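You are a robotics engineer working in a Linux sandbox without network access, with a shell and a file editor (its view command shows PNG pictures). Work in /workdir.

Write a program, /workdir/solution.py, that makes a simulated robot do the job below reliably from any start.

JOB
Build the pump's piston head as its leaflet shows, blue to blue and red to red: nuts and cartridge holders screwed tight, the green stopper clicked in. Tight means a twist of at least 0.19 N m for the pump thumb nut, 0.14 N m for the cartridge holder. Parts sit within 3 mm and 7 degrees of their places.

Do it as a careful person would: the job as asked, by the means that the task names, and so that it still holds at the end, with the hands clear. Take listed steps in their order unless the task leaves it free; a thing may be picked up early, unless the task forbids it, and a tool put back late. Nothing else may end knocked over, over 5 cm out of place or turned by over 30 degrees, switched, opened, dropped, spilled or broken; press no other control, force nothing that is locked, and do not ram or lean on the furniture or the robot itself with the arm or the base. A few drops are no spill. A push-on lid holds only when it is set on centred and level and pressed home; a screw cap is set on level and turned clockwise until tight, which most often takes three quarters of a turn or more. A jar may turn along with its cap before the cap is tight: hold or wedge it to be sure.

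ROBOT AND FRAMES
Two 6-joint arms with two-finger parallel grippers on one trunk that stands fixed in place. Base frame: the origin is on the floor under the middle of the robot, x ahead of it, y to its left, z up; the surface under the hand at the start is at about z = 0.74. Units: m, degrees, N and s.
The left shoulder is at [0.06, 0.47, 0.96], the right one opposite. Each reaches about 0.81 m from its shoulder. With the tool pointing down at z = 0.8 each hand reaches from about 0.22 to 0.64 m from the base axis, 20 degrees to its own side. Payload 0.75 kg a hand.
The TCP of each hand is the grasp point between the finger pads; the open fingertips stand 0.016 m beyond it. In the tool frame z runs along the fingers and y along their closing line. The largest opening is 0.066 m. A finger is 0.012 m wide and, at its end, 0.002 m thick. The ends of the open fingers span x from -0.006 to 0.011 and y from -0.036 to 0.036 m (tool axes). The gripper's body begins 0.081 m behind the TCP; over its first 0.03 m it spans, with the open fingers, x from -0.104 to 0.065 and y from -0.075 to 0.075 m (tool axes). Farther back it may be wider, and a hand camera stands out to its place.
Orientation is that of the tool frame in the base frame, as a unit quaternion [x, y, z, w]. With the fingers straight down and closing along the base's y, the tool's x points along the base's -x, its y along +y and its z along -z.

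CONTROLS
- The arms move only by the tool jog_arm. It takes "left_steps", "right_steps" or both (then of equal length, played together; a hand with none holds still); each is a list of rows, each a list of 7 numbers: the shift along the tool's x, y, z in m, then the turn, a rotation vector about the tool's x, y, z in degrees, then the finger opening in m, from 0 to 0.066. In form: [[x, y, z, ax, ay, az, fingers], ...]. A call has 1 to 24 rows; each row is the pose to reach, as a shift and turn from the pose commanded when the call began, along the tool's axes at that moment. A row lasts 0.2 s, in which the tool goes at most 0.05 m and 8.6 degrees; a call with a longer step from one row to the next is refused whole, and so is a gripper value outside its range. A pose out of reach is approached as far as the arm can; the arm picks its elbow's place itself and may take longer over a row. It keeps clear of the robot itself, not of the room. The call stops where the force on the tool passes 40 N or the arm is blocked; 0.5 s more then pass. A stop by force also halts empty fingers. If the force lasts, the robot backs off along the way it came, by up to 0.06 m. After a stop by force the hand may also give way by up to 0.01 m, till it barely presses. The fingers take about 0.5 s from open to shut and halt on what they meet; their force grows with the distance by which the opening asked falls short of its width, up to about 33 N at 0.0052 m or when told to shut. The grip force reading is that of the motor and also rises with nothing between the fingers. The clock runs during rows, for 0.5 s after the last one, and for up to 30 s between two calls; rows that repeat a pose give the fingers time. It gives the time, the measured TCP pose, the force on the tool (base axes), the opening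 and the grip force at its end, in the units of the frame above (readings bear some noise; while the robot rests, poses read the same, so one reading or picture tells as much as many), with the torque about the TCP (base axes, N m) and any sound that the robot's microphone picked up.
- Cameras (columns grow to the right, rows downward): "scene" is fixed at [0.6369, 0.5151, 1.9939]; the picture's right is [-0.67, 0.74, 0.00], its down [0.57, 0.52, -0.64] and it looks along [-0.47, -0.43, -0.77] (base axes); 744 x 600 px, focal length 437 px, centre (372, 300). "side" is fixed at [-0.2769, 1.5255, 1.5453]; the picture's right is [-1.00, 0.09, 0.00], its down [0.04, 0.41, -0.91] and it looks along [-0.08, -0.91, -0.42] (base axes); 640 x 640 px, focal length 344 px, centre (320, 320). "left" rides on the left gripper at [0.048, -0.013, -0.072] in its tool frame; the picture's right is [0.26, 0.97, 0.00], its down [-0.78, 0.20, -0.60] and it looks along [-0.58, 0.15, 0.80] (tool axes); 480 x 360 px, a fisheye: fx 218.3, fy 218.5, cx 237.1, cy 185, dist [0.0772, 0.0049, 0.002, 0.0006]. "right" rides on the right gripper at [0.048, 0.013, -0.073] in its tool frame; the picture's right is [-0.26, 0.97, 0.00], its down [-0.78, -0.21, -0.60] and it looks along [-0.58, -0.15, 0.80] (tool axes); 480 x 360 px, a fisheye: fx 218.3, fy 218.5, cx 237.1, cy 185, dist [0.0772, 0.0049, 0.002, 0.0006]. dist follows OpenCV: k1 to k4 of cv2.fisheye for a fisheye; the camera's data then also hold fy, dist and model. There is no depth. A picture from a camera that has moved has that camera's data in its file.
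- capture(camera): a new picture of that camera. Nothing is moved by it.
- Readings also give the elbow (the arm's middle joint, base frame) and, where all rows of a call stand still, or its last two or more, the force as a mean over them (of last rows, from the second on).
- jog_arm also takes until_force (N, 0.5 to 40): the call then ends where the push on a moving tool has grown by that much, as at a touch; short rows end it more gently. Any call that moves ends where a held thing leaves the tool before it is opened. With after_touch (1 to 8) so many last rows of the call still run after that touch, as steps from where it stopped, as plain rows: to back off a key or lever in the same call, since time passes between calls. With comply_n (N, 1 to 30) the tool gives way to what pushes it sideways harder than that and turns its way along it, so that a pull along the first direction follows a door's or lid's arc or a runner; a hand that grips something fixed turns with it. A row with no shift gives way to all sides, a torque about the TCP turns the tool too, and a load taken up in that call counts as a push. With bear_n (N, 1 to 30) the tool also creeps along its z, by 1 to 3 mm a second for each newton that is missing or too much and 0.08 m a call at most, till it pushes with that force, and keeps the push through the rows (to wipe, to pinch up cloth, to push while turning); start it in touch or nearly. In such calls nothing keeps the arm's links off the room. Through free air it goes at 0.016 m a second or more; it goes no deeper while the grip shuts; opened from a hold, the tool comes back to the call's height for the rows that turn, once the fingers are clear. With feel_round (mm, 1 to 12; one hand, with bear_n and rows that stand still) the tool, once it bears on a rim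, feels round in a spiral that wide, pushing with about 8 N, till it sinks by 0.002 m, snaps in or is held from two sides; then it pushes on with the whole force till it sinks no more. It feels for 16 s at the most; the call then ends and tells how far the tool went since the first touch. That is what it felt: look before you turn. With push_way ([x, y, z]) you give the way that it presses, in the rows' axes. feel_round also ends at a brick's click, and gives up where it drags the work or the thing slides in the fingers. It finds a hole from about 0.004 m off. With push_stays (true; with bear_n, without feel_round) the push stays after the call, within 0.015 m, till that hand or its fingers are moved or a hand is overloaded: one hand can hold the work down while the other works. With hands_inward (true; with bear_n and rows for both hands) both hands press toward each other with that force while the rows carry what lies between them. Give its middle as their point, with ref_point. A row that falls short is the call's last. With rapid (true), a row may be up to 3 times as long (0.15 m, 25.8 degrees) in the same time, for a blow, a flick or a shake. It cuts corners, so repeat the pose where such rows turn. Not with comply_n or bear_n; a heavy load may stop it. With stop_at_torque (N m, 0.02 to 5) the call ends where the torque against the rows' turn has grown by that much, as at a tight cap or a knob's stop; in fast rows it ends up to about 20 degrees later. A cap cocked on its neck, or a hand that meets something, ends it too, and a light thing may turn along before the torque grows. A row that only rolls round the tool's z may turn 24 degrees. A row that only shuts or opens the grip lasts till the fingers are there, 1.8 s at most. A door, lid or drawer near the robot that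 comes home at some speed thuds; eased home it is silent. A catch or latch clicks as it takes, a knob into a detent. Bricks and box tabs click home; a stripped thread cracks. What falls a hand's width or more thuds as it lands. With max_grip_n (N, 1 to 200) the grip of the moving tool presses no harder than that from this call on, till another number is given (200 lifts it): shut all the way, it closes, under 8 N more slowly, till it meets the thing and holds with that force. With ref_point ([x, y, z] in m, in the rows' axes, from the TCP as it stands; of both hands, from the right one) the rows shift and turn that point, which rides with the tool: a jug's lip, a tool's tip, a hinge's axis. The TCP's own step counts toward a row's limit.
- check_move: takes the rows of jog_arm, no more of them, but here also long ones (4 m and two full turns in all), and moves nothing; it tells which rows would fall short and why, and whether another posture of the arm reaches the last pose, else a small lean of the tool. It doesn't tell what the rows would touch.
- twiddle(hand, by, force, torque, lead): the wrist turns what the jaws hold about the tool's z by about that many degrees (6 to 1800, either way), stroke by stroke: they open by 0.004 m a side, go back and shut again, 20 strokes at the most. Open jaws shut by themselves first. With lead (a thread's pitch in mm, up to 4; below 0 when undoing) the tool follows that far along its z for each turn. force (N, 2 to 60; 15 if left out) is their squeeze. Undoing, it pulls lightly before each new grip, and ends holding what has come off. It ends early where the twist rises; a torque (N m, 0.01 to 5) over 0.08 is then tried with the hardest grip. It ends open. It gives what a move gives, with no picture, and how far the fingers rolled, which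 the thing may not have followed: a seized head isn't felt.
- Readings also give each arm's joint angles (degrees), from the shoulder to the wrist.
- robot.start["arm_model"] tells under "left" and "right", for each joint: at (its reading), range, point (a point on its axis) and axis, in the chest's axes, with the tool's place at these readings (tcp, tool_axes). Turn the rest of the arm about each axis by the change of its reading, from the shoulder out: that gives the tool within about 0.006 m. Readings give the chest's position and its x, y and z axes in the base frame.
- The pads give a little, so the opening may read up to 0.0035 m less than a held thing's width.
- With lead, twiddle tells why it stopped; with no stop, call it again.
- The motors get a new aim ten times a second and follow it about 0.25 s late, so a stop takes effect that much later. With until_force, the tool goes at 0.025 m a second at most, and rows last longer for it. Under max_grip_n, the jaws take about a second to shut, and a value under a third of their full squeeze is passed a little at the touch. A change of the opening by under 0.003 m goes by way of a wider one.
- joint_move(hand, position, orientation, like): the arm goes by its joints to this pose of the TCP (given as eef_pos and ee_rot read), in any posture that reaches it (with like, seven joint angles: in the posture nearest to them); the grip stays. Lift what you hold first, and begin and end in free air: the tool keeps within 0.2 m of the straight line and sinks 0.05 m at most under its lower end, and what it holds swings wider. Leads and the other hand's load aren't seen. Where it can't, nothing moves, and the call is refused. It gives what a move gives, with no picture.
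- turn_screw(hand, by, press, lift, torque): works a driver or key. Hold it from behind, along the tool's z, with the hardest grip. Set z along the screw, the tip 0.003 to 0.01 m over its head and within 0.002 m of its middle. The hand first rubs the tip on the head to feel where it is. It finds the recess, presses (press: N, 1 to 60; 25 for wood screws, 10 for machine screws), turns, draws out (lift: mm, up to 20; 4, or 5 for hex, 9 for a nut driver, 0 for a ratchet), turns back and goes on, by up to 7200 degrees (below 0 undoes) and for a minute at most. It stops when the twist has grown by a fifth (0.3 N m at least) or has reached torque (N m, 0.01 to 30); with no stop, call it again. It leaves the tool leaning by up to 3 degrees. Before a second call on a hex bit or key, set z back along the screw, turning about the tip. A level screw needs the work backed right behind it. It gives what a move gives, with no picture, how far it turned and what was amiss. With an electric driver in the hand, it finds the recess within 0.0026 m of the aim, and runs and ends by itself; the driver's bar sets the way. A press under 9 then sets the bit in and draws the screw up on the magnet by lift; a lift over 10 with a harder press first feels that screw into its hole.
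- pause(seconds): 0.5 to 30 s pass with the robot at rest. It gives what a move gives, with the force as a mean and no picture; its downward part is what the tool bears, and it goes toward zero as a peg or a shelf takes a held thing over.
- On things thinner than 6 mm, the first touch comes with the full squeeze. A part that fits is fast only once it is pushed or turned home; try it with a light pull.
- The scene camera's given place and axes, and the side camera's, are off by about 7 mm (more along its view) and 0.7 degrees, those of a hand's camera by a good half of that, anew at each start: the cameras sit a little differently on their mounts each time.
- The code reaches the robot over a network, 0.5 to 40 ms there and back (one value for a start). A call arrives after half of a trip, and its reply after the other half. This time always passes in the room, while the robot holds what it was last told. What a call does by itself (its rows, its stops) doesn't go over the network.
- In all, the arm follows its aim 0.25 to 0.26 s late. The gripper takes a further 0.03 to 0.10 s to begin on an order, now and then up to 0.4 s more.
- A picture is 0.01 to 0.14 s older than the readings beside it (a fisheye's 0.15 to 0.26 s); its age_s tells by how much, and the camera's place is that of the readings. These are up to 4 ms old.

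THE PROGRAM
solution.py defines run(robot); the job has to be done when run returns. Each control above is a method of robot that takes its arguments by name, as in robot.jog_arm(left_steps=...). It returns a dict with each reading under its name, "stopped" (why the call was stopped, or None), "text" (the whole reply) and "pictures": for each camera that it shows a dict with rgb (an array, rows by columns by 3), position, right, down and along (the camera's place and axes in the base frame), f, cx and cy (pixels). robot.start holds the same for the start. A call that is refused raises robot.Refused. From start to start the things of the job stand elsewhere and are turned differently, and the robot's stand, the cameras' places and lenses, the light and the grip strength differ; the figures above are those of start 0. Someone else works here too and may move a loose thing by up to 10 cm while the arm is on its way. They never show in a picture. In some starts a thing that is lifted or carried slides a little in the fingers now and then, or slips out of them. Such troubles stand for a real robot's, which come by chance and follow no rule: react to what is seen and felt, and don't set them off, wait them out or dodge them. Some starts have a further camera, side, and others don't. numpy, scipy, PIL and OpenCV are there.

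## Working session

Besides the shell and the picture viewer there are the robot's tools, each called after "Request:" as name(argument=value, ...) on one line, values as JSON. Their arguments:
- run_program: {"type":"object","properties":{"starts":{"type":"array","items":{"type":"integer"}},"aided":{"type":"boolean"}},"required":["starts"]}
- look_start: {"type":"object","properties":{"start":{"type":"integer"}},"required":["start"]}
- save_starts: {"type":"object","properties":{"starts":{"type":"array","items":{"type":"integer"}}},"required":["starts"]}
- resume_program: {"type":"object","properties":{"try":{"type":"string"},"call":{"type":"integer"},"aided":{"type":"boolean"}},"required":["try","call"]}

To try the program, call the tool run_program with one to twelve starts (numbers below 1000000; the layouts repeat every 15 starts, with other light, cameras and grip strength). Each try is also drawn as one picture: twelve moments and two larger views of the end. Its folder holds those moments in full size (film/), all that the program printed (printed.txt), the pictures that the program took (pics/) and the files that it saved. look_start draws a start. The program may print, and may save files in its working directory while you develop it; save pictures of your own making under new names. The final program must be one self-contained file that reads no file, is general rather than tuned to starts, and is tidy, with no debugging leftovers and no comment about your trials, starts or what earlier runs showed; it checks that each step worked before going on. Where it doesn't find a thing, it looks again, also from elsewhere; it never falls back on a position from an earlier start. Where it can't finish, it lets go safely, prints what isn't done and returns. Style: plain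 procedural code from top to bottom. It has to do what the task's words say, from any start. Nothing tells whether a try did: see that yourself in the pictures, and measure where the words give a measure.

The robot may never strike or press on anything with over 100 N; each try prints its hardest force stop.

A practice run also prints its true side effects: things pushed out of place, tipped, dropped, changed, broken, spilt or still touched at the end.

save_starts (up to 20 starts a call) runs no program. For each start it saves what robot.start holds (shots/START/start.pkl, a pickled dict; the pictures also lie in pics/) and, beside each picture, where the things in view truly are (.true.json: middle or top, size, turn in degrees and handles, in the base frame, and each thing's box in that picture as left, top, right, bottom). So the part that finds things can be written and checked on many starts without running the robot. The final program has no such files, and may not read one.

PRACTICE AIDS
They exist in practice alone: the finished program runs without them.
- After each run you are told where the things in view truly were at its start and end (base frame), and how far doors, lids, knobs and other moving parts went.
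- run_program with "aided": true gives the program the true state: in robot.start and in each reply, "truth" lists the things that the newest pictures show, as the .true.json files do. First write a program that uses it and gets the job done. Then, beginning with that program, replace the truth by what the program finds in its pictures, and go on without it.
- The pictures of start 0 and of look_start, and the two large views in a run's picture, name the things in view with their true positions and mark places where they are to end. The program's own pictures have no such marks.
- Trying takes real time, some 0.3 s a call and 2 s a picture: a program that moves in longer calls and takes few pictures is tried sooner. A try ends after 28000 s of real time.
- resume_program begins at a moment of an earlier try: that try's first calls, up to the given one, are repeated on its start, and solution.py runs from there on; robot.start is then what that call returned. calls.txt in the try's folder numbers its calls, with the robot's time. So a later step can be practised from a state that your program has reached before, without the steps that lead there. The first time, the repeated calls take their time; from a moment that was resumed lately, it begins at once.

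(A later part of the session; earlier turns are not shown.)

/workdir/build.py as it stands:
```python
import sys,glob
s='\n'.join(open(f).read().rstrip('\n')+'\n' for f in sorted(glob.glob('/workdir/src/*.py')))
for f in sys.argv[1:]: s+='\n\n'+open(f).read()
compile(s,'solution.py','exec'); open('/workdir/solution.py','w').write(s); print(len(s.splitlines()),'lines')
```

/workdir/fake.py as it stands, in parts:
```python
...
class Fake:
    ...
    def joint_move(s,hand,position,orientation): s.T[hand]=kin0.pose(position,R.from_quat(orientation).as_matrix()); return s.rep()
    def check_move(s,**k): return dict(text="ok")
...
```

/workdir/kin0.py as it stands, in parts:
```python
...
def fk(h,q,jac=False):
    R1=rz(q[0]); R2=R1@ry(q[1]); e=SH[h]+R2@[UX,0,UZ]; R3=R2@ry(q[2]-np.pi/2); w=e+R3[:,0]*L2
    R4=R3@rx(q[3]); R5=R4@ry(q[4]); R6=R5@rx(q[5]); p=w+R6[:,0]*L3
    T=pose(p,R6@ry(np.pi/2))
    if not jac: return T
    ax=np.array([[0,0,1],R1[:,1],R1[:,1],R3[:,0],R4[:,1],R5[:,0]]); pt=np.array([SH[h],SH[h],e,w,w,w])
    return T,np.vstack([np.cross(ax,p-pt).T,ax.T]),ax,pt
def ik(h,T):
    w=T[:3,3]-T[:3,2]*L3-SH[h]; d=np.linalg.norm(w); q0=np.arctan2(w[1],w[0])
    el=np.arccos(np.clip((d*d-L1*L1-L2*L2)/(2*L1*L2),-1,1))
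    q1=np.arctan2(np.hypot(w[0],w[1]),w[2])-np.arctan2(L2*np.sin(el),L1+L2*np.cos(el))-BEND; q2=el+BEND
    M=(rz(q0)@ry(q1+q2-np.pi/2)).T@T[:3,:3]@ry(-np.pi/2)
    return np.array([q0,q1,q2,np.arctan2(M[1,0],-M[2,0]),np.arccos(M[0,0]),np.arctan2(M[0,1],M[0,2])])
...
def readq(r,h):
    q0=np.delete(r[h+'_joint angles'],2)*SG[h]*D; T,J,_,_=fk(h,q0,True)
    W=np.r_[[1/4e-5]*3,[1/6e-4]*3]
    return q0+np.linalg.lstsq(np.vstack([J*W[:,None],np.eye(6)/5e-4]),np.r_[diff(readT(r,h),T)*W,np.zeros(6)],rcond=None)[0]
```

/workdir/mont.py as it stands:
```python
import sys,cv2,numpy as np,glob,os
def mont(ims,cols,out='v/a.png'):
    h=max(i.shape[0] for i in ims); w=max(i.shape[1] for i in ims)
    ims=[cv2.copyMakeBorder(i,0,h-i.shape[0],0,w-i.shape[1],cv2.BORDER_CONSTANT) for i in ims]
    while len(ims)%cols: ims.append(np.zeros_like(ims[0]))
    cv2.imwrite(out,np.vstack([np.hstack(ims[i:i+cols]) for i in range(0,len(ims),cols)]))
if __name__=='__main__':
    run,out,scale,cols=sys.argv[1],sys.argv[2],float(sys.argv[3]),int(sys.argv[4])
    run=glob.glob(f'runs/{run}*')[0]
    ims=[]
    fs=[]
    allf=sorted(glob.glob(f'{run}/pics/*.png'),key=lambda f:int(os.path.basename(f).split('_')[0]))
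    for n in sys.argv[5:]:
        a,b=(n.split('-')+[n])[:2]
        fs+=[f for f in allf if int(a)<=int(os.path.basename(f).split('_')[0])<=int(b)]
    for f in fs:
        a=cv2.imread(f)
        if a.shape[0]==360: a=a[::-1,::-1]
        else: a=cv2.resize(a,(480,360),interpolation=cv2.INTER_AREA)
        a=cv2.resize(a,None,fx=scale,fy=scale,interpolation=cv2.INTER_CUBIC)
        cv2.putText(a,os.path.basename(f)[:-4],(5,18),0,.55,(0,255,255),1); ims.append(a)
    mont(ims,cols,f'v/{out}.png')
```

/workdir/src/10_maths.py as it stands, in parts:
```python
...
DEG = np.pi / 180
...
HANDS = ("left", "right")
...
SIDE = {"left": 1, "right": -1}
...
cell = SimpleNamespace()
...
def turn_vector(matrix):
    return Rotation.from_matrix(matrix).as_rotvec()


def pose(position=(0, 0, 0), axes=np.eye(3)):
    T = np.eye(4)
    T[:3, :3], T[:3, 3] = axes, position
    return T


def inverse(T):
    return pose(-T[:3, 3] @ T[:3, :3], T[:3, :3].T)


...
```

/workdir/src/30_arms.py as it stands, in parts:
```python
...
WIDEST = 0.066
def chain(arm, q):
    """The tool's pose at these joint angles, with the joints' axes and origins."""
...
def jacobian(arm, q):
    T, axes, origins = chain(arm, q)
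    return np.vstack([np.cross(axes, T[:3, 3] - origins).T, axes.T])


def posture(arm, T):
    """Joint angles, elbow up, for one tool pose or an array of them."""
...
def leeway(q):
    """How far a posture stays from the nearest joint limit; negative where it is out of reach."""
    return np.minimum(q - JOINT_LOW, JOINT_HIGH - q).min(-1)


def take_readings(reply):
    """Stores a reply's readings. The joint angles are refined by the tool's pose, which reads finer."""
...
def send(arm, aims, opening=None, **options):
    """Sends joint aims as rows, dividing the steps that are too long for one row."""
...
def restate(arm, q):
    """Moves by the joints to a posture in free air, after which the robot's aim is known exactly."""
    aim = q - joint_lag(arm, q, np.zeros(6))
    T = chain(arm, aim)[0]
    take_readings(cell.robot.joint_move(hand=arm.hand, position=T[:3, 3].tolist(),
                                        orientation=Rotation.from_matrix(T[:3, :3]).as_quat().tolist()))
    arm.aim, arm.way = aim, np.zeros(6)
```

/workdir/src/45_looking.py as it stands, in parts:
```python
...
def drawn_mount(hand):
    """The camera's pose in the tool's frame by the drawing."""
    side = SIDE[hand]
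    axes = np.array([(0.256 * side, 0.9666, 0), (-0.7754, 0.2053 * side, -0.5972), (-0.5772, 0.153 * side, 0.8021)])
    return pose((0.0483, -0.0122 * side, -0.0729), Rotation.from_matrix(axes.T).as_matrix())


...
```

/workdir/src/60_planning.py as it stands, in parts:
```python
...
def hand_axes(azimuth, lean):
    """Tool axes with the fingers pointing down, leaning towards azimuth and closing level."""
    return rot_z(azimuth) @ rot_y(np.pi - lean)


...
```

View /workdir/v/b.png

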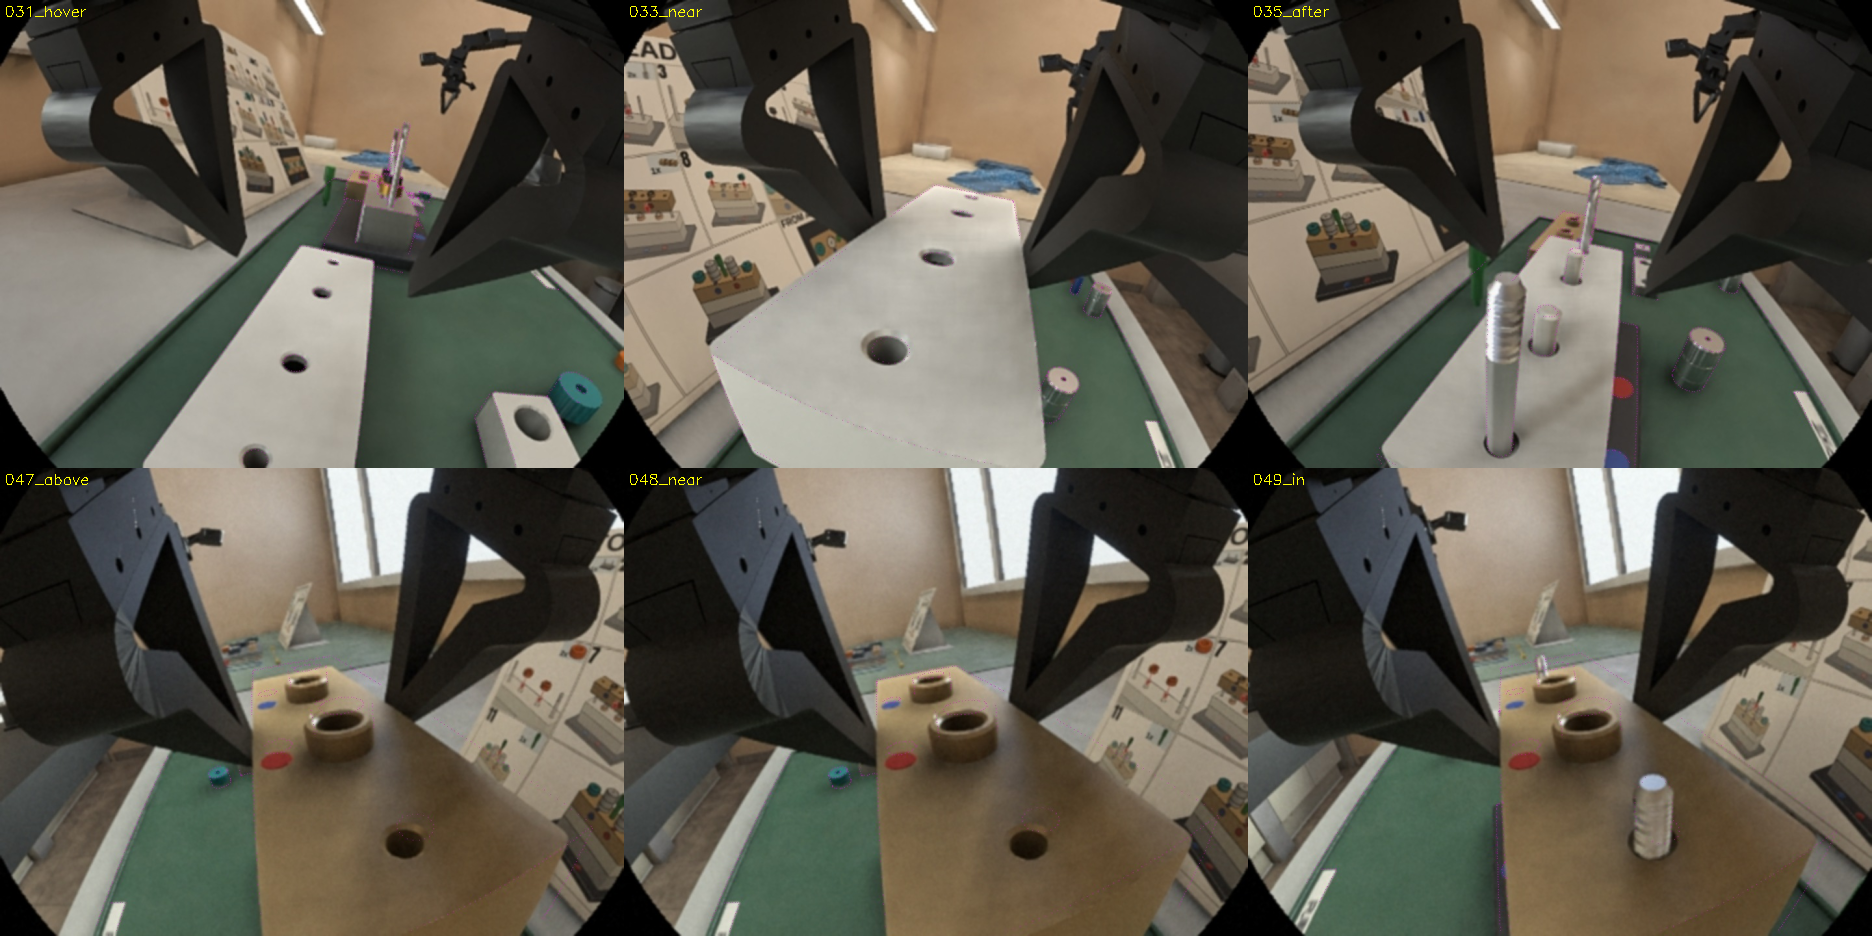

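View /workdir/v/a.png

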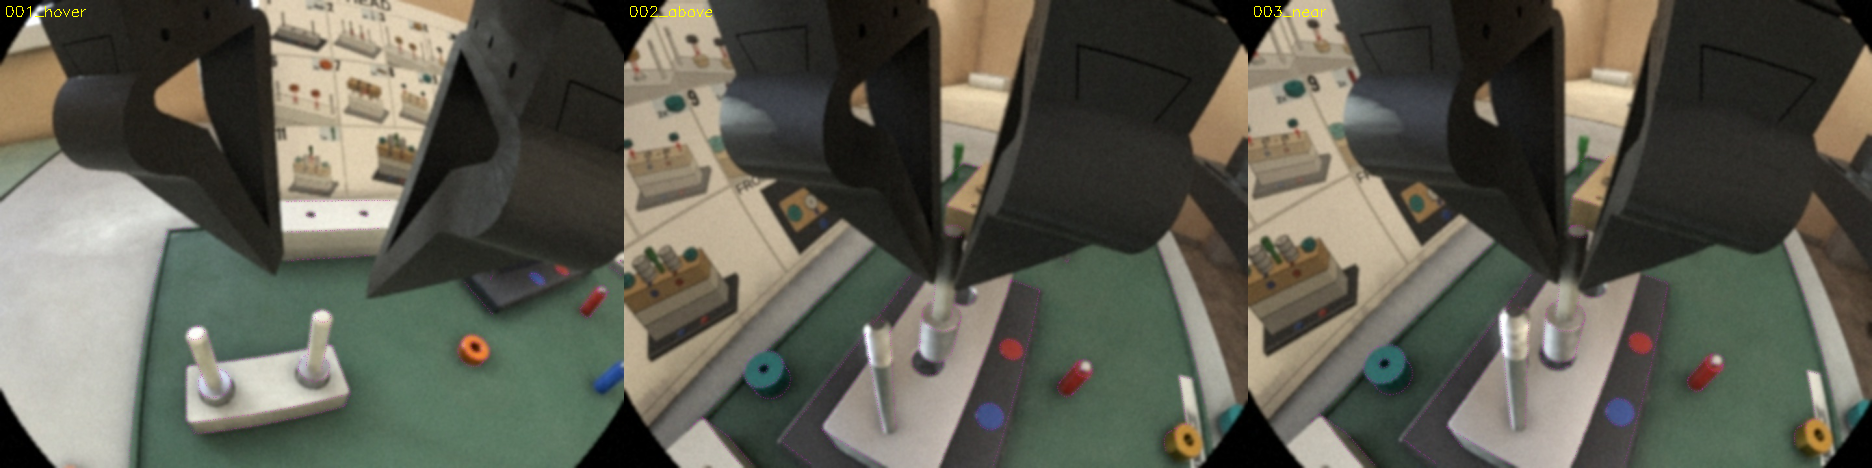

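```bash
cd /workdir && cat > id4.py <<'E'
from kin0 import *
np.set_printoptions(precision=2,suppress=True,linewidth=200,sign=' ',floatmode='fixed')
st,log=pickle.load(open('runs/004_start0/log.pkl','rb'))
h='left'; i=0; q0=None
for n,k,r,cmd in log:
    if n!='jog_arm': continue
    i+=1
    qc=ik(h,cmd[h]); q=readq(r,h); T,J,ax,pt=fk(h,q,True)
    if q0 is None: q0=qc; print(q0/D, len(k['left_steps']))
    if 10<i<27 or 54<i<90 or 104<i<126: print(i,(qc-q0)[[0,1,2,4]]/D,(q-q0)/D,J[:3,:3].T@r[h+'_contact_force'],J[3:,3:].T@r[h+'_ft_torque'])
E
python3 id4.py
```

```text
[-43.45  31.33  67.99  -0.00  70.68   0.00] 1
11 [ 0.40  0.00 -0.00  0.00] [ 0.25  0.47  0.50 -0.01  0.09 -0.00] [-0.28  0.82  2.92] [-0.01 -0.23 -0.00]
12 [ 0.44  0.00  0.00  0.00] [ 0.29  0.47  0.46 -0.01  0.07 -0.03] [-0.77  1.62  3.40] [-0.01 -0.19  0.04]
13 [ 0.48  0.00  0.00  0.00] [ 0.30  0.50  0.41 -0.00  0.10 -0.03] [-0.21  1.17  3.00] [ 0.01 -0.17 -0.01]
14 [ 0.52  0.00  0.00  0.00] [ 0.34  0.49  0.41 -0.01  0.10 -0.01] [-0.33  0.78  2.62] [-0.01 -0.07  0.03]
15 [ 0.56  0.00 -0.00  0.00] [ 0.36  0.49  0.40 -0.01  0.10 -0.00] [-0.51  1.55  3.75] [ 0.04 -0.22 -0.00]
16 [ 0.60  0.00 -0.00  0.00] [ 0.40  0.54  0.35 -0.01  0.15 -0.05] [-0.43 -0.01  0.85] [-0.00 -0.11 -0.00]
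17 [ 0.64  0.00 -0.00  0.00] [ 0.55  0.57  0.33 -0.02  0.12  0.08] [-0.74  0.03  1.19] [-0.01 -0.06  0.01]
18 [ 0.68  0.00 -0.00  0.00] [ 0.56  0.58  0.32 -0.02  0.12  0.08] [-0.40  1.14  2.67] [-0.01 -0.18 -0.01]
19 [ 0.72  0.00  0.00  0.00] [ 0.56  0.58  0.31 -0.02  0.11  0.08] [-0.21 -0.03  1.08] [ 0.02 -0.05 -0.02]
20 [ 0.76  0.00 -0.00  0.00] [ 0.60  0.61  0.26 -0.02  0.15  0.16] [-0.00 -0.06  0.82] [-0.02 -0.04 -0.04]
21 [ 0.80  0.00  0.00  0.00] [ 0.70  0.57  0.29 -0.05  0.18  0.16] [-0.07 -0.64  0.57] [ 0.03 -0.04  0.02]
22 [ 0.84  0.00 -0.00  0.00] [ 0.72  0.57  0.29 -0.04  0.18  0.16] [ 0.02 -0.15  0.97] [ 0.03 -0.04  0.01]
23 [ 0.88  0.00  0.00  0.00] [ 0.71  0.58  0.29 -0.03  0.18  0.10] [-0.30 -0.21  0.80] [ 0.01 -0.04 -0.01]
24 [ 0.92  0.00 -0.00  0.00] [ 0.88  0.61  0.28 -0.01  0.16  0.12] [-0.35 -0.08  1.08] [ 0.04 -0.01  0.03]
25 [ 0.96  0.00  0.00  0.00] [ 0.91  0.62  0.26 -0.02  0.16  0.14] [-0.52  0.40  2.29] [ 0.02 -0.00  0.04]
26 [ 0.92  0.00  0.00  0.00] [ 0.91  0.63  0.25 -0.00  0.15  0.07] [ 0.67 -0.71 -0.54] [ 0.01  0.17  0.01]
55 [-0.04  0.00  0.00  0.40] [ 0.17  0.86  0.36 -0.13  0.19  0.08] [ 0.12 -0.48 -0.73] [-0.03 -0.15  0.03]
56 [-0.04  0.00  0.00  0.48] [ 0.17  0.86  0.37 -0.14  0.19  0.08] [-0.05 -0.61 -0.52] [-0.00 -0.16  0.02]
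57 [-0.04 -0.00  0.00  0.56] [ 0.16  0.86  0.39 -0.14  0.20  0.08] [ 0.55 -0.62 -0.63] [-0.02 -0.13  0.04]
58 [-0.04  0.00  0.00  0.64] [ 0.15  0.85  0.49 -0.10  0.22  0.01] [ 0.59 -1.92 -3.18] [-0.01 -0.01 -0.02]
59 [-0.04  0.00  0.00  0.72] [ 0.13  0.83  0.57 -0.11  0.20  0.00] [ 0.07 -0.78 -1.12] [ 0.03 -0.09  0.05]
60 [-0.04  0.00  0.00  0.80] [ 0.13  0.84  0.57 -0.12  0.29  0.00] [ 0.49  0.05 -0.03] [ 0.00 -0.21 -0.02]
61 [-0.04  0.00  0.00  0.88] [ 0.13  0.83  0.59 -0.12  0.30  0.00] [ 0.35  0.19  0.33] [-0.01 -0.20  0.04]
62 [-0.04  0.00  0.00  0.96] [ 0.12  0.83  0.35 -0.10  1.44 -0.00] [-0.09  1.47  3.59] [-0.01 -0.18  0.01]
63 [-0.04  0.00  0.00  1.04] [ 0.11  0.85  0.30 -0.10  1.49 -0.01] [ 0.01  0.15  0.80] [-0.00 -0.04  0.03]
64 [-0.04  0.00  0.00  1.12] [ 0.11  0.85  0.30 -0.10  1.49 -0.01] [-0.03 -0.56 -0.19] [-0.02  0.17 -0.01]
65 [-0.04  0.00  0.00  1.20] [ 0.11  0.85  0.29 -0.10  1.48 -0.01] [ 0.25  0.01  0.46] [-0.00  0.16 -0.01]
66 [-0.04 -0.00  0.00  1.28] [ 0.11  0.86  0.30 -0.10  1.48 -0.01] [-0.24 -0.53  0.06] [-0.01  0.15  0.03]
67 [-0.04  0.00  0.00  1.36] [ 0.11  0.86  0.30 -0.10  1.48 -0.01] [ 0.31 -0.08  0.18] [-0.01  0.16  0.01]
68 [-0.04  0.00  0.00  1.44] [ 0.09  0.86  0.32 -0.09  1.38 -0.01] [ 0.25 -1.01 -1.44] [-0.01  0.18 -0.00]
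69 [-0.04  0.00  0.00  1.52] [ 0.09  0.88  0.32 -0.09  1.52 -0.03] [-0.03  0.71  1.81] [ 0.01 -0.20  0.07]
70 [-0.04  0.00  0.00  1.60] [ 0.09  0.87  0.32 -0.09  1.53 -0.03] [ 0.30  0.89  1.70] [-0.01 -0.22  0.02]
71 [-0.04 -0.00  0.00  1.52] [ 0.08  0.87  0.31 -0.09  1.52 -0.03] [ 0.07  0.68  1.57] [-0.00 -0.21  0.02]
72 [-0.04  0.00  0.00  1.44] [ 0.08  0.88  0.29 -0.11  1.61 -0.03] [ 0.61  0.68  1.18] [ 0.00 -0.22  0.01]
73 [-0.04  0.00  0.00  1.36] [ 0.08  0.88  0.29 -0.11  1.61 -0.03] [-0.26 -0.80 -0.49] [-0.01 -0.01  0.03]
74 [-0.04  0.00  0.00  1.28] [ 0.06  0.90  0.28 -0.11  1.60 -0.04] [ 0.07  0.04 -0.11] [ 0.03 -0.01  0.03]
75 [-0.04  0.00  0.00  1.20] [ 0.06  0.90  0.29 -0.11  1.60 -0.04] [-0.21 -0.56 -0.17] [ 0.02  0.13  0.04]
76 [-0.04  0.00  0.00  1.12] [ 0.06  0.90  0.29 -0.11  1.60 -0.04] [-0.14 -0.35 -0.08] [ 0.04  0.10 -0.01]
77 [-0.04  0.00  0.00  1.04] [ 0.06  0.91  0.27 -0.11  1.59 -0.04] [ 0.31  1.05  2.53] [ 0.02 -0.06  0.02]
78 [-0.04  0.00  0.00  0.96] [ 0.06  0.94  0.21 -0.10  1.61 -0.04] [-0.43  0.47  1.81] [ 0.06  0.15 -0.00]
79 [-0.04  0.00  0.00  0.88] [ 0.07  0.93  0.26 -0.11  0.78 -0.02] [ 0.27 -1.99 -2.96] [ 0.08  0.17 -0.01]
80 [-0.04 -0.00  0.00  0.80] [ 0.07  0.94  0.28 -0.11  0.78 -0.02] [ 0.05 -1.66 -2.66] [ 0.09  0.21  0.03]
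81 [-0.04  0.00  0.00  0.72] [ 0.07  0.94  0.29 -0.11  0.78 -0.02] [-0.09 -0.19 -0.31] [ 0.07  0.10  0.01]
82 [-0.04  0.00  0.00  0.64] [ 0.07  0.95  0.29 -0.11  0.78 -0.02] [-0.00  1.14  2.46] [ 0.03 -0.21  0.02]
83 [-0.04  0.00  0.00  0.56] [ 0.08  0.95  0.28 -0.11  0.77 -0.02] [ 0.67  1.34  2.47] [ 0.04 -0.21 -0.00]
84 [-0.04  0.00  0.00  0.48] [ 0.07  0.93  0.18 -0.11  0.89 -0.02] [ 0.12  1.78  4.15] [ 0.06 -0.21  0.03]
85 [-0.04  0.00  0.00  0.40] [ 0.07  0.97  0.08 -0.11  0.96 -0.02] [ 0.30 -0.12  1.05] [ 0.02  0.23  0.01]
86 [-0.04  0.00  0.00  0.32] [ 0.08  0.95  0.13 -0.11  0.92 -0.02] [-0.17  0.40  1.72] [ 0.08  0.10 -0.01]
87 [-0.04  0.00  0.00  0.24] [ 0.08  0.96  0.11 -0.11  0.91 -0.02] [ 0.05  0.55  1.70] [ 0.05  0.15  0.03]
88 [-0.04 -0.00  0.00  0.16] [ 0.06  0.99 -0.10 -0.10  0.91 -0.02] [ 0.35  0.40  2.19] [ 0.03  0.12  0.02]
89 [-0.04  0.00  0.00  0.08] [ 0.08  1.01 -0.12 -0.12  0.78 -0.02] [ 0.31  0.10  0.83] [ 0.07  0.19  0.04]
105 [-0.04  0.90  0.00  0.00] [ 0.05  1.18  0.40 -0.14 -0.11 -0.03] [-0.03 -1.27 -0.65] [-0.01  0.22  0.02]
106 [-0.04  0.90 -0.10  0.00] [ 0.03  1.31  0.41 -0.12 -0.08 -0.03] [ 0.42  0.50  2.22] [ 0.01  0.06  0.03]
107 [-0.04  0.90 -0.20  0.00] [ 0.02  1.33  0.41 -0.12 -0.09 -0.04] [-0.65  0.21  1.93] [-0.00  0.00  0.05]
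108 [-0.04  0.90 -0.30  0.00] [ 0.02  1.33  0.40 -0.12 -0.10 -0.04] [ 0.30  1.02  3.13] [-0.02 -0.20  0.01]
109 [-0.04  0.90 -0.40  0.00] [ 0.01  1.44  0.11 -0.10  0.22 -0.04] [ 0.16  1.59  4.15] [-0.03 -0.23 -0.04]
110 [-0.04  0.90 -0.50 -0.00] [ 0.04  1.51 -0.07 -0.09  0.31 -0.03] [ 0.37  1.74  4.54] [-0.03 -0.23 -0.00]
111 [-0.04  0.90 -0.60  0.00] [ 0.02  1.52 -0.10 -0.09 -0.02 -0.04] [-0.14 -0.66 -0.13] [ 0.06  0.25  0.03]
112 [-0.04  0.90 -0.70  0.00] [ 0.02  1.53 -0.10 -0.09 -0.03 -0.04] [-0.58 -0.68  0.06] [ 0.05  0.23 -0.00]
113 [-0.04  0.90 -0.80  0.00] [ 0.02  1.54 -0.11 -0.09 -0.04 -0.04] [-0.23  0.79  2.99] [ 0.05 -0.02  0.03]
114 [-0.04  0.90 -0.90  0.00] [ 0.03  1.55 -0.15 -0.13 -0.04 -0.04] [-0.33  2.13  4.52] [ 0.03 -0.19 -0.00]
115 [-0.04  0.90 -1.00 -0.00] [ 0.02  1.63 -0.76 -0.10  0.29 -0.04] [-0.35  1.71  4.53] [ 0.01 -0.22 -0.01]
116 [-0.04  0.90 -1.10 -0.00] [ 0.03  1.66 -0.91 -0.10  0.10 -0.02] [-0.35 -0.69  0.11] [ 0.05  0.20 -0.02]
117 [-0.04  0.90 -1.20  0.00] [ 0.04  1.67 -0.90 -0.12 -0.01 -0.01] [-0.11 -0.22  1.10] [-0.00  0.07 -0.02]
118 [-0.04  0.90 -1.30  0.00] [ 0.04  1.67 -0.91 -0.12 -0.02 -0.02] [-0.37  0.69  2.40] [ 0.05 -0.13 -0.03]
119 [-0.04  0.90 -1.40  0.00] [ 0.04  1.67 -0.92 -0.12 -0.02 -0.01] [-0.15  1.00  2.49] [ 0.03 -0.14  0.01]
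120 [-0.04  0.90 -1.50  0.00] [ 0.03  1.71 -1.03 -0.10  0.17 -0.02] [ 0.07  2.23  4.34] [ 0.05 -0.23  0.04]
121 [-0.04  0.90 -1.60  0.00] [ 0.05  1.71 -1.09 -0.10  0.06 -0.01] [-0.24 -0.62  0.71] [ 0.03  0.22  0.01]
122 [-0.04  0.90 -1.70  0.00] [ 0.06  1.74 -1.16 -0.10  0.08 -0.01] [-0.22  1.25  3.34] [ 0.03 -0.11  0.01]
123 [-0.04  0.90 -1.80 -0.00] [ 0.06  1.70 -1.25 -0.09  0.17 -0.01] [ 0.07  1.93  4.02] [ 0.02 -0.18  0.01]
124 [-0.04  0.90 -1.90  0.00] [ 0.06  1.74 -1.39 -0.10  0.24 -0.01] [-0.22  1.86  4.30] [ 0.05 -0.21 -0.01]
125 [-0.04  0.90 -2.00  0.00] [ 0.04  1.74 -1.77 -0.13  0.45 -0.01] [-0.26  1.21  3.25] [-0.01  0.03  0.03]
```

```bash
cd /workdir && cat > e3.py <<'E'
def run(robot):
    cell.robot = robot
    cell.arms = {h: SimpleNamespace(hand=h, shoulder=np.array([.06, .47 * SIDE[h], .96]), fixes=[], lags=np.zeros((2, 6)), asked=WIDEST, load=None, mount=drawn_mount(h)) for h in HANDS}
    take_readings(robot.start); arm = cell.arms['left']
    np.set_printoptions(sign=' ', floatmode='fixed')
    q0 = np.array([-43.45, 40, 55, 0, 62, 0]) * DEG
    def jm(q):
        T = chain(arm, q)[0]; take_readings(robot.joint_move(hand='left', position=T[:3, 3].tolist(), orientation=Rotation.from_matrix(T[:3, :3]).as_quat().tolist())); arm.aim = q
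    def show(tag):
        J = jacobian(arm, arm.q); r = cell.reply
        log(tag, (arm.aim - q0)[:5] / DEG, (arm.q - q0) / DEG, J[:3, :3].T @ r['left_contact_force'], J[3:, 3:].T @ r['left_ft_torque'])
    for tag in ('wig', 'jm'):
        jm(q0); q = q0.copy()
        for j, d, n in ((4, .08, 14), (4, -.08, 14), (0, .04, 12), (3, .08, 10), (2, -.1, 14)):
            for i in range(n):
                q = q + np.eye(6)[j] * d * DEG
                if tag == 'wig': send(arm, [q + np.eye(6)[5] * 1.2 * DEG, q])
                else: jm(q)
                show(tag)
E
python3 build.py dev.py e3.py
```

```text
907 lines
```

Request:
run_program(starts=[0], aided=true)

```text
start 0: the program ran to its end; ended at 109 s after 130 calls; force stops 0; side effects: none; picture: runs/008_start0/film.png
truly, at the start (base frame, m): pump piston middle [0.44, 0.3, 0.78], turned -90.0 degrees; guide bush middle [0.261, 0.045, 0.746], turned -16.0 degrees; wash seal middle [0.455, 0.216, 0.75], turned 18.0 degrees; piston seal middle [0.394, 0.378, 0.744], turned -123.0 degrees; pump piston middle [0.44, 0.25, 0.78], turned -90.0 degrees; guide bush middle [0.265, -0.129, 0.746], turned -71.0 degrees; wash seal middle [0.488, 0.273, 0.75], turned -80.0 degrees; piston seal middle [0.311, 0.186, 0.75], turned 64.0 degrees; wash housing middle [0.54, 0.225, 0.761], turned -90.0 degrees; pump head middle [0.54, -0.225, 0.767], turned -90.0 degrees; inlet check cartridge middle [0.342, -0.278, 0.762], turned -88.0 degrees; outlet check cartridge middle [0.335, -0.313, 0.762], turned 106.0 degrees; pump thumb nut middle [0.398, 0.227, 0.754], turned -95.0 degrees; cartridge holder middle [0.41, -0.06, 0.765], turned 156.0 degrees; pump thumb nut middle [0.405, -0.296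, 0.754], turned 26.0 degrees; cartridge holder middle [0.325, -0.232, 0.765], turned -51.0 degrees
truly, at the end (base frame, m): pump piston middle [0.44, 0.3, 0.78], turned -90.0 degrees; guide bush middle [0.261, 0.045, 0.746], turned -16.0 degrees; wash seal middle [0.455, 0.216, 0.75], turned 18.0 degrees; piston seal middle [0.394, 0.378, 0.744], turned -123.0 degrees; pump piston middle [0.44, 0.25, 0.78], turned -90.0 degrees; guide bush middle [0.265, -0.129, 0.746], turned -71.0 degrees; wash seal middle [0.488, 0.273, 0.75], turned -80.0 degrees; piston seal middle [0.311, 0.186, 0.75], turned 64.0 degrees; wash housing middle [0.54, 0.225, 0.761], turned -90.0 degrees; pump head middle [0.54, -0.225, 0.767], turned -90.0 degrees; inlet check cartridge middle [0.342, -0.278, 0.762], turned -88.0 degrees; outlet check cartridge middle [0.335, -0.313, 0.762], turned 106.0 degrees; pump thumb nut middle [0.398, 0.227, 0.754], turned -95.0 degrees; cartridge holder middle [0.41, -0.06, 0.765], turned 156.0 degrees; pump thumb nut middle [0.405, -0.296, 0.754], turned 26.0 degrees; cartridge holder middle [0.325, -0.232, 0.765], turned -51.0 degrees
```

```bash
cd /workdir && cut -c3-150 runs/008_start0/log.txt | sed -n '1,64p;65,92p' | sed 's/ 0\.00/    0/g; s/-0\.00/    0/g' | tr -s ' '
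```

```text
 2.5 wig [ 0 0 0 0 0.08] [ 0.12 0.44 0.61 0.08 0.48 0.49] [-0.17 1.07 3.52] [ 0.02 0.20 0.04]
 3.4 wig [ 0 0 0 0 0.16] [ 0.13 0.46 0.59 0.10 0.01 0.20] [ 0.32 0.90 2.66] [-0.08 -0.21 -0.03]
 4.4 wig [ 0 0 0 0 0.24] [ 0.14 0.46 0.60 -0.10 0.02 0.40] [ 0.54 -0.02 0.70] [ 0.06 -0.09 0.06]
 5.4 wig [ 0 0 0 0 0.32] [ 0.11 0.50 0.57 0.09 0.17 0.10] [ 0.53 -1.27 -0.66] [ 0 -0.03 0.03]
 6.3 wig [ 0 0 0 0 0.40] [ 0.04 0.51 0.58 0.20 0.18 0.30] [-0.15 -0.20 0.60] [ 0 -0.02 0.02]
 7.2 wig [ 0 0 0 0 0.48] [ 0.04 0.53 0.62 0.29 0.20 -0.01] [ 0.69 -1.49 -2.37] [-0.05 0.24 -0.01]
 8.4 wig [ 0 0 0 0 0.56] [ 0.05 0.60 0.54 0.09 0.64 -0.01] [ 0.57 0.93 3.17] [-0.05 -0.17 -0.02]
 9.3 wig [ 0 0 0 0 0.64] [ 0.05 0.62 0.50 0.10 0.69 0.50] [ 0.08 0.69 1.82] [ 0.05 -0.19 0.05]
10.2 wig [ 0 0 0 0 0.72] [ 0.03 0.65 0.49 0 0.78 0.30] [ 0 1.64 3.04] [ 0.05 -0.21 0.04]
11.1 wig [ 0 0 0 0 0.80] [ 0.06 0.66 0.47 0.10 0.88 -0.01] [-0.21 0.96 2.12] [-0.06 -0.22 -0.02]
12.1 wig [ 0 0 0 0 0.88] [ 0.04 0.67 0.40 0.19 1.21 0.10] [ 0 2.76 5.09] [-0.03 -0.20 0]
13.0 wig [ 0 0 0 0 0.96] [ 0.05 0.68 0.41 0.20 0.91 -0.10] [ 0.60 -2.35 -2.48] [-0.04 0.06 0.02]
13.9 wig [ 0 0 0 0 1.04] [ 0.05 0.67 0.48 0 0.89 0.30] [ 0.37 -1.27 -1.48] [-0.03 -0.06 0.01]
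14.8 wig [ 0 0 0 0 1.12] [ 0.04 0.69 0.51 0.09 0.91 0.39] [ 0.44 -0.55 -0.72] [ 0 -0.21 0.01]
15.8 wig [ 0 0 0 0 1.04] [ 0.05 0.70 0.52 0 0.92 0.39] [ 0.01 -0.67 -0.79] [-0.04 -0.20 0.01]
16.8 wig [ 0 0 0 0 0.96] [ 0.01 0.70 0.51 -0.21 1.01 0.60] [ 0.21 -1.79 -1.66] [ 0.03 0.25 0.02]
17.7 wig [ 0 0 0 0 0.88] [ 0.01 0.73 0.58 -0.02 1.07 0.30] [-0.07 -0.63 -0.16] [-0.02 0.23 -0.01]
18.6 wig [ 0 0 0 0 0.80] [ 0.01 0.72 0.61 0.09 0.99 0] [-0.13 -0.22 0.38] [-0.02 0.17 0.02]
19.6 wig [ 0 0 0 0 0.72] [ 0.01 0.73 0.61 0.09 0.99 0.30] [ 0.58 -0.70 -0.21] [-0.04 0.18 0]
20.5 wig [ 0 0 0 0 0.64] [ 0.03 0.76 0.60 0.19 0.97 0.50] [ 0.27 1.33 3.46] [ 0.06 -0.07 0.02]
21.4 wig [ 0 0 0 0 0.56] [ 0.02 0.79 0.51 0.09 1.02 0.69] [ 0.14 0.97 1.71] [-0.04 0.01 -0.03]
22.6 wig [ 0 0 0 0 0.48] [ 0.06 0.80 0.87 -0.10 0.17 0.29] [-0.03 -0.10 0.07] [-0.02 -0.09 0.02]
23.5 wig [ 0 0 0 0 0.40] [ 0.04 0.77 0.85 0.10 0.37 0.61] [ 0.17 1.28 2.27] [ 0.04 -0.13 0.04]
24.4 wig [ 0 0 0 0 0.32] [ 0.04 0.77 0.82 0.19 0.43 0.40] [-0.14 1.40 2.71] [ 0.04 -0.19 0.01]
25.3 wig [ 0 0 0 0 0.24] [ 0.02 0.76 0.61 0.09 0.32 0.29] [-0.15 -0.51 -0.05] [-0.03 0.01 0]
26.3 wig [ 0 0 0 0 0.16] [ 0.02 0.80 0.52 0.19 0.51 0.10] [ 0.13 1.81 4.12] [-0.01 -0.16 -0.01]
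27.2 wig [ 0 0 0 0 0.08] [ 0.03 0.82 0.17 -0.10 0.37 0.30] [ 0.81 -0.69 -0.56] [ 0.06 0.22 0.04]
28.1 wig [ 0 0 0 0 0] [ 0.03 0.81 0.21 0.10 0.20 0.01] [ 0.22 0.52 1.81] [-0.03 -0.06 0.01]
29.2 wig [ 0.04 0 0 0 0] [ 0.01 0.84 0.35 -0.12 -0.06 0.30] [ 0.13 0.16 1.15] [-0.02 -0.12 0]
30.2 wig [ 0.08 0 0 0 0] [ 0.02 0.86 0.32 0.09 0.19 -0.01] [-0.09 0.98 2.60] [-0.02 -0.16 0.02]
31.1 wig [ 0.12 0 0 0 0] [ 0.03 0.87 0.49 0.09 0 0.10] [ 0.36 0.16 0.70] [ 0.07 -0.21 0.04]
32.1 wig [ 0.16 0 0 0 0] [ 0.02 0.85 0.59 0.19 0.21 0.20] [-1.09 1.29 2.73] [ 0.01 -0.04 0.05]
33.2 wig [ 0.20 0 0 0 0] [ 0.03 0.87 0.46 0.09 0.18 0.20] [ 0.11 1.57 2.78] [-0.01 -0.04 0.01]
34.1 wig [ 0.24 0 0 0 0] [ 0.07 0.89 0.41 0.11 0.21 -0.10] [-0.10 1.89 3.89] [-0.03 0.01 0]
35.0 wig [ 0.28 0 0 0 0] [ 0.13 0.89 0.39 0.10 0.19 0.21] [-0.48 2.09 4.12] [ 0.09 -0.01 -0.01]
35.9 wig [ 0.32 0 0 0 0] [ 0.16 0.92 0.31 0.10 0.20 0.39] [-0.04 0.33 1.59] [-0.04 0 -0.01]
36.9 wig [ 0.36 0 0 0 0] [ 0.18 0.92 0.32 0.10 0.11 0.10] [-0.27 -1.15 -1.77] [-0.05 0.26 0]
37.8 wig [ 0.40 0 0 0 0] [ 0.23 0.91 0.41 0.09 0 0.49] [-0.50 -1.64 -1.70] [ 0.10 0.20 0.07]
38.7 wig [ 0.44 0 0 0 0] [ 0.31 0.92 0.40 -0.01 -0.01 0.40] [-0.21 -1.72 -1.82] [-0.07 0.21 0]
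39.7 wig [ 0.48 0 0 0 0] [ 0.35 0.90 0.41 0 0.01 0.20] [ 0.08 -1.62 -1.91] [-0.02 0.23 -0.03]
40.6 wig [ 0.48 0 0 0.08 0] [ 0.35 0.95 0.39 0.10 0.16 0.19] [ 0.50 0.66 1.45] [-0.05 0 0.02]
41.5 wig [ 0.48 0 0 0.16 0] [ 0.35 0.96 0.37 0.20 0.15 0.10] [-0.67 0.78 1.53] [-0.05 0.02 -0.04]
42.4 wig [ 0.48 0 0 0.24 0] [ 0.35 0.96 0.36 0.30 0.15 -0.01] [ 0.04 0.49 1.45] [-0.04 0.02 0.04]
43.4 wig [ 0.48 0 0 0.32 0] [ 0.35 0.98 0.33 0.40 0.15 -0.01] [-0.04 0.37 1.44] [-0.04 0.06 -0.02]
44.3 wig [ 0.48 0 0 0.40 0] [ 0.37 1.01 0.28 0.40 0.18 -0.01] [-0.14 0.79 1.61] [-0.02 0.03 0.01]
45.2 wig [ 0.48 0 0 0.48 0] [ 0.37 0.96 0.39 0.50 0.01 -0.11] [-0.68 -1.33 -1.83] [-0.03 0.24 -0.01]
46.1 wig [ 0.48 0 0 0.56 0] [ 0.37 0.99 0.36 0.51 0.27 -0.10] [-0.40 0.79 1.58] [-0.07 -0.17 -0.04]
47.1 wig [ 0.48 0 0 0.64 0] [ 0.37 0.98 0.36 0.71 0.27 -0.20] [-0.51 0.87 2.14] [-0.04 -0.12 -0.01]
48.0 wig [ 0.48 0 0 0.72 0] [ 0.36 1.00 0.31 0.70 0.30 0.19] [-0.18 0.60 1.42] [ 0.07 0.03 0.05]
48.9 wig [ 0.48 0 0 0.80 0] [ 0.37 0.98 0.32 0.80 0.22 0.20] [-0.44 -1.60 -2.16] [ 0.08 0.22 0.06]
49.9 wig [ 0.48 0 -0.10 0.80 0] [ 0.36 0.99 0.32 0.90 0.22 -0.10] [ 0.59 1.55 2.61] [-0.02 -0.11 0.02]
50.8 wig [ 0.48 0 -0.20 0.80 0] [ 0.37 0.99 0.29 0.90 0.30 0.40] [ 0.17 1.69 3.20] [ 0.09 -0.19 0.05]
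51.7 wig [ 0.48 0 -0.30 0.80 0] [ 0.36 1.02 0.25 0.90 0.14 0.09] [ 0.16 1.74 3.14] [-0.02 -0.20 -0.05]
52.6 wig [ 0.48 0 -0.40 0.80 0] [ 0.36 1.02 0.10 0.89 0.09 0.30] [ 0.01 -0.67 -0.35] [ 0.09 0.19 0.06]
53.6 wig [ 0.48 0 -0.50 0.80 0] [ 0.36 1.05 0.01 0.90 0.09 -0.01] [ 0.60 -1.83 -2.66] [-0.04 0.21 -0.02]
54.6 wig [ 0.48 0 -0.60 0.80 0] [ 0.35 1.04 -0.01 0.90 0.07 0.10] [-0.05 -1.28 -1.55] [ 0.01 0.18 0.01]
55.5 wig [ 0.48 0 -0.70 0.80 0] [ 0.34 1.04 -0.10 0.80 0.18 0.20] [-0.03 2.50 4.30] [ 0.03 -0.22 0.01]
56.5 wig [ 0.48 0 -0.80 0.80 0] [ 0.39 1.04 -0.12 0.91 -0.23 0.19] [ 0.01 -1.01 -1.67] [ 0.02 0.23 0.03]
57.4 wig [ 0.48 0 -0.90 0.80 0] [ 0.35 1.01 -0.65 0.90 0.44 0.39] [ 0.24 1.53 3.69] [ 0.04 -0.15 0]
58.3 wig [ 0.48 0 -1.00 0.80 0] [ 0.35 1.01 -0.67 0.89 0.42 0.39] [ 0.01 1.36 2.80] [ 0.05 -0.15 0.02]
59.2 wig [ 0.48 0 -1.10 0.80 0] [ 0.37 1.07 -0.54 0.91 -0.27 0.09] [ 0.56 -0.07 -0.12] [-0.06 -0.13 -0.04]
60.2 wig [ 0.48 0 -1.20 0.80 0] [ 0.37 1.07 -0.54 1.01 -0.23 0.20] [ 0.06 0.66 1.23] [ 0.07 -0.19 0.06]
61.1 wig [ 0.48 0 -1.30 0.80 0] [ 0.36 1.07 -0.85 0.90 0.37 0.39] [-0.77 2.33 3.74] [ 0.04 -0.11 0]
62.0 wig [ 0.48 0 -1.40 0.80 0] [ 0.35 1.07 -0.86 0.89 0.26 0.19] [-0.24 0.84 1.81] [ 0.07 0.10 0.06]
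63.5 jm [ 0 0 0 0 0.08] [ 0.24 1.10 -0.01 0.09 0.19 0.09] [-0.67 -0.95 -1.19] [ 0.03 0.02 0.05]
64.2 jm [ 0 0 0 0 0.16] [ 0.16 1.09 0.15 0.10 0.16 -0.01] [-0.20 -2.35 -3.07] [ 0.05 0.20 0.05]
65.0 jm [ 0 0 0 0 0.24] [ 0.15 1.10 0.16 0.10 0.17 -0.01] [ 0.46 -1.61 -2.61] [ 0.05 0.21 0.04]
65.7 jm [ 0 0 0 0 0.32] [ 0.15 1.07 0.30 0.09 0.41 -0.01] [ 0.25 0.26 1.00] [-0.03 -0.22 0.01]
66.4 jm [ 0 0 0 0 0.40] [ 0.14 1.08 0.29 0.09 0.40 -0.01] [ 0.12 0.63 1.24] [-0.03 -0.18 0.05]
67.1 jm [ 0 0 0 0 0.48] [ 0.14 1.07 0.30 0.09 0.41 -0.10] [ 0.67 -0.16 -0.33] [ 0.01 0.02 0.02]
67.8 jm [ 0 0 0 0 0.56] [ 0.13 1.08 0.30 0.09 0.41 -0.10] [-0.32 -0.28 -0.41] [-0.01 0.01 0.01]
68.6 jm [ 0 0 0 0 0.64] [ 0.12 1.11 0.46 0.08 0.36 -0.11] [ 0.86 -1.92 -3.12] [-0.03 0.22 -0.01]
69.3 jm [ 0 0 0 0 0.72] [ 0.11 1.12 0.47 0.08 0.36 -0.11] [ 0.28 -2.37 -3.13] [-0.05 0.19 -0.03]
70.0 jm [ 0 0 0 0 0.80] [ 0.09 1.10 0.51 0.08 1.01 -0.11] [ 0.13 2.19 3.73] [ 0.01 -0.21 -0.01]
70.8 jm [ 0 0 0 0 0.88] [ 0.09 1.10 0.47 0.08 1.07 -0.11] [-0.42 2.28 3.97] [ 0.03 -0.21 0.01]
71.5 jm [ 0 0 0 0 0.96] [ 0.08 1.12 0.41 0.08 1.10 -0.11] [-0.14 0.07 0.44] [-0.01 0 0.01]
72.2 jm [ 0 0 0 0 1.04] [ 0.08 1.12 0.41 0.08 1.10 -0.11] [ 0.40 0.09 0.24] [-0.01 0.05 0]
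72.9 jm [ 0 0 0 0 1.12] [ 0.07 1.12 0.40 0.10 1.09 -0.11] [ 0.25 0.44 0.67] [ 0.01 0.05 -0.01]
73.7 jm [ 0 0 0 0 1.04] [ 0.07 1.12 0.40 0.10 1.09 -0.11] [-0.01 -0.07 0.29] [ 0 0.01 0]
74.4 jm [ 0 0 0 0 0.96] [ 0.07 1.12 0.40 0.10 1.09 -0.11] [ 0.15 0.77 0.67] [ 0.02 0.03 0.01]
75.1 jm [ 0 0 0 0 0.88] [ 0.06 1.13 0.40 0.10 1.08 -0.11] [-0.29 0.22 0.32] [ 0 0.01 0.02]
75.8 jm [ 0 0 0 0 0.80] [ 0.06 1.12 0.40 0.10 1.09 -0.10] [-0.41 -0.26 0.13] [-0.03 -0.01 0.01]
76.6 jm [ 0 0 0 0 0.72] [ 0.06 1.12 0.40 0.09 1.09 -0.11] [ 0.20 2.24 4.12] [ 0.02 -0.23 0.01]
77.3 jm [ 0 0 0 0 0.64] [ 0.06 1.12 0.38 0.09 1.08 -0.11] [ 0.12 1.53 3.80] [ 0 -0.23 0.02]
78.0 jm [ 0 0 0 0 0.56] [ 0.06 1.14 0.30 0.09 0.88 -0.11] [-0.19 -0.53 -0.54] [ 0.05 0.22 0.05]
78.8 jm [ 0 0 0 0 0.48] [ 0.06 1.14 0.30 0.09 0.88 -0.11] [ 0.01 -0.24 -0.47] [ 0.04 0.24 -0.02]
79.5 jm [ 0 0 0 0 0.40] [ 0.05 1.15 0.30 0.09 0.87 -0.11] [ 0.14 2.48 3.55] [ 0.06 -0.02 0.02]
80.2 jm [ 0 0 0 0 0.32] [ 0.05 1.14 0.28 0.10 0.86 -0.11] [ 0.46 1.47 2.74] [ 0.02 -0.04 0.02]
80.9 jm [ 0 0 0 0 0.24] [ 0.05 1.16 0.28 0.09 0.55 -0.11] [ 0.07 -1.13 -0.85] [ 0.07 0.22 0.04]
81.7 jm [ 0 0 0 0 0.16] [ 0.05 1.18 0.26 0.09 0.57 -0.11] [-0.54 -0.66 -0.68] [ 0.01 0.23 0.01]
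82.4 jm [ 0 0 0 0 0.08] [ 0.05 1.18 0.25 0.09 0.56 -0.11] [ 0.14 1.34 2.97] [ 0.05 -0.10 0.03]
83.1 jm [ 0 0 0 0 0] [ 0.04 1.20 0.19 0.09 0.59 -0.11] [ 0.01 2.12 3.34] [ 0.05 -0.01 0.01]
```

```bash
cd /workdir && python3 - <<'E'
import cv2
from mont import mont
a=cv2.imread('start0/pics/000_scene.png')[150:600,150:650]; b=cv2.imread('start0/pics/000_side.png')[130:580,50:550]
mont([cv2.resize(x,None,fx=1.5,fy=1.5) for x in (a,b)],2)
E
cat > e3.py <<'E'
def run(robot):
    cell.robot = robot
    cell.arms = {h: SimpleNamespace(hand=h, shoulder=np.array([.06, .47 * SIDE[h], .96]), fixes=[], lags=np.zeros((2, 6)), asked=WIDEST, load=None, mount=drawn_mount(h)) for h in HANDS}
    take_readings(robot.start); arm = cell.arms['right']
    restate(cell.arms['left'], posture(cell.arms['left'], pose((.36, .6, 1), hand_axes(0, 0))))
    restate(arm, posture(arm, pose((.35, -.15, .9), hand_axes(.5, 0))))
    for y in (0, -.13, -.25, -.33):
      for az, lean in ((0, 0), (0, 20), (0, 40), (90, 0), (90, 30)):
        out = []
        for z in (.755, .82, .9):
            xs = np.arange(.34, .11, -.01); rows = []
            for x in xs:
                T = inverse(chain(arm, arm.aim)[0]) @ pose((x, y, z), hand_axes(az * DEG, lean * DEG)); rows.append([*T[:3, 3].tolist(), *(turn_vector(T[:3, :3]) / DEG).tolist(), .03])
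            t = robot.check_move(right_steps=rows)['text']; m = _re.search(r'\(row (\d+): ([^;]*)', t)
            mine = [x for x in xs if leeway(posture(arm, pose((x, y, z), hand_axes(az * DEG, lean * DEG)))) < 0]
            m0 = _re.search(r'rows? (\d+)', t)
            out.append('%.2f %s (mine %.2f)' % (xs[int(m0[1]) - 1], m[2][-12:], mine[0] if mine else 0) if m else t[:30])
        print(y, az, lean, out)
E
python3 build.py dev.py e3.py
```

```text
906 lines
```

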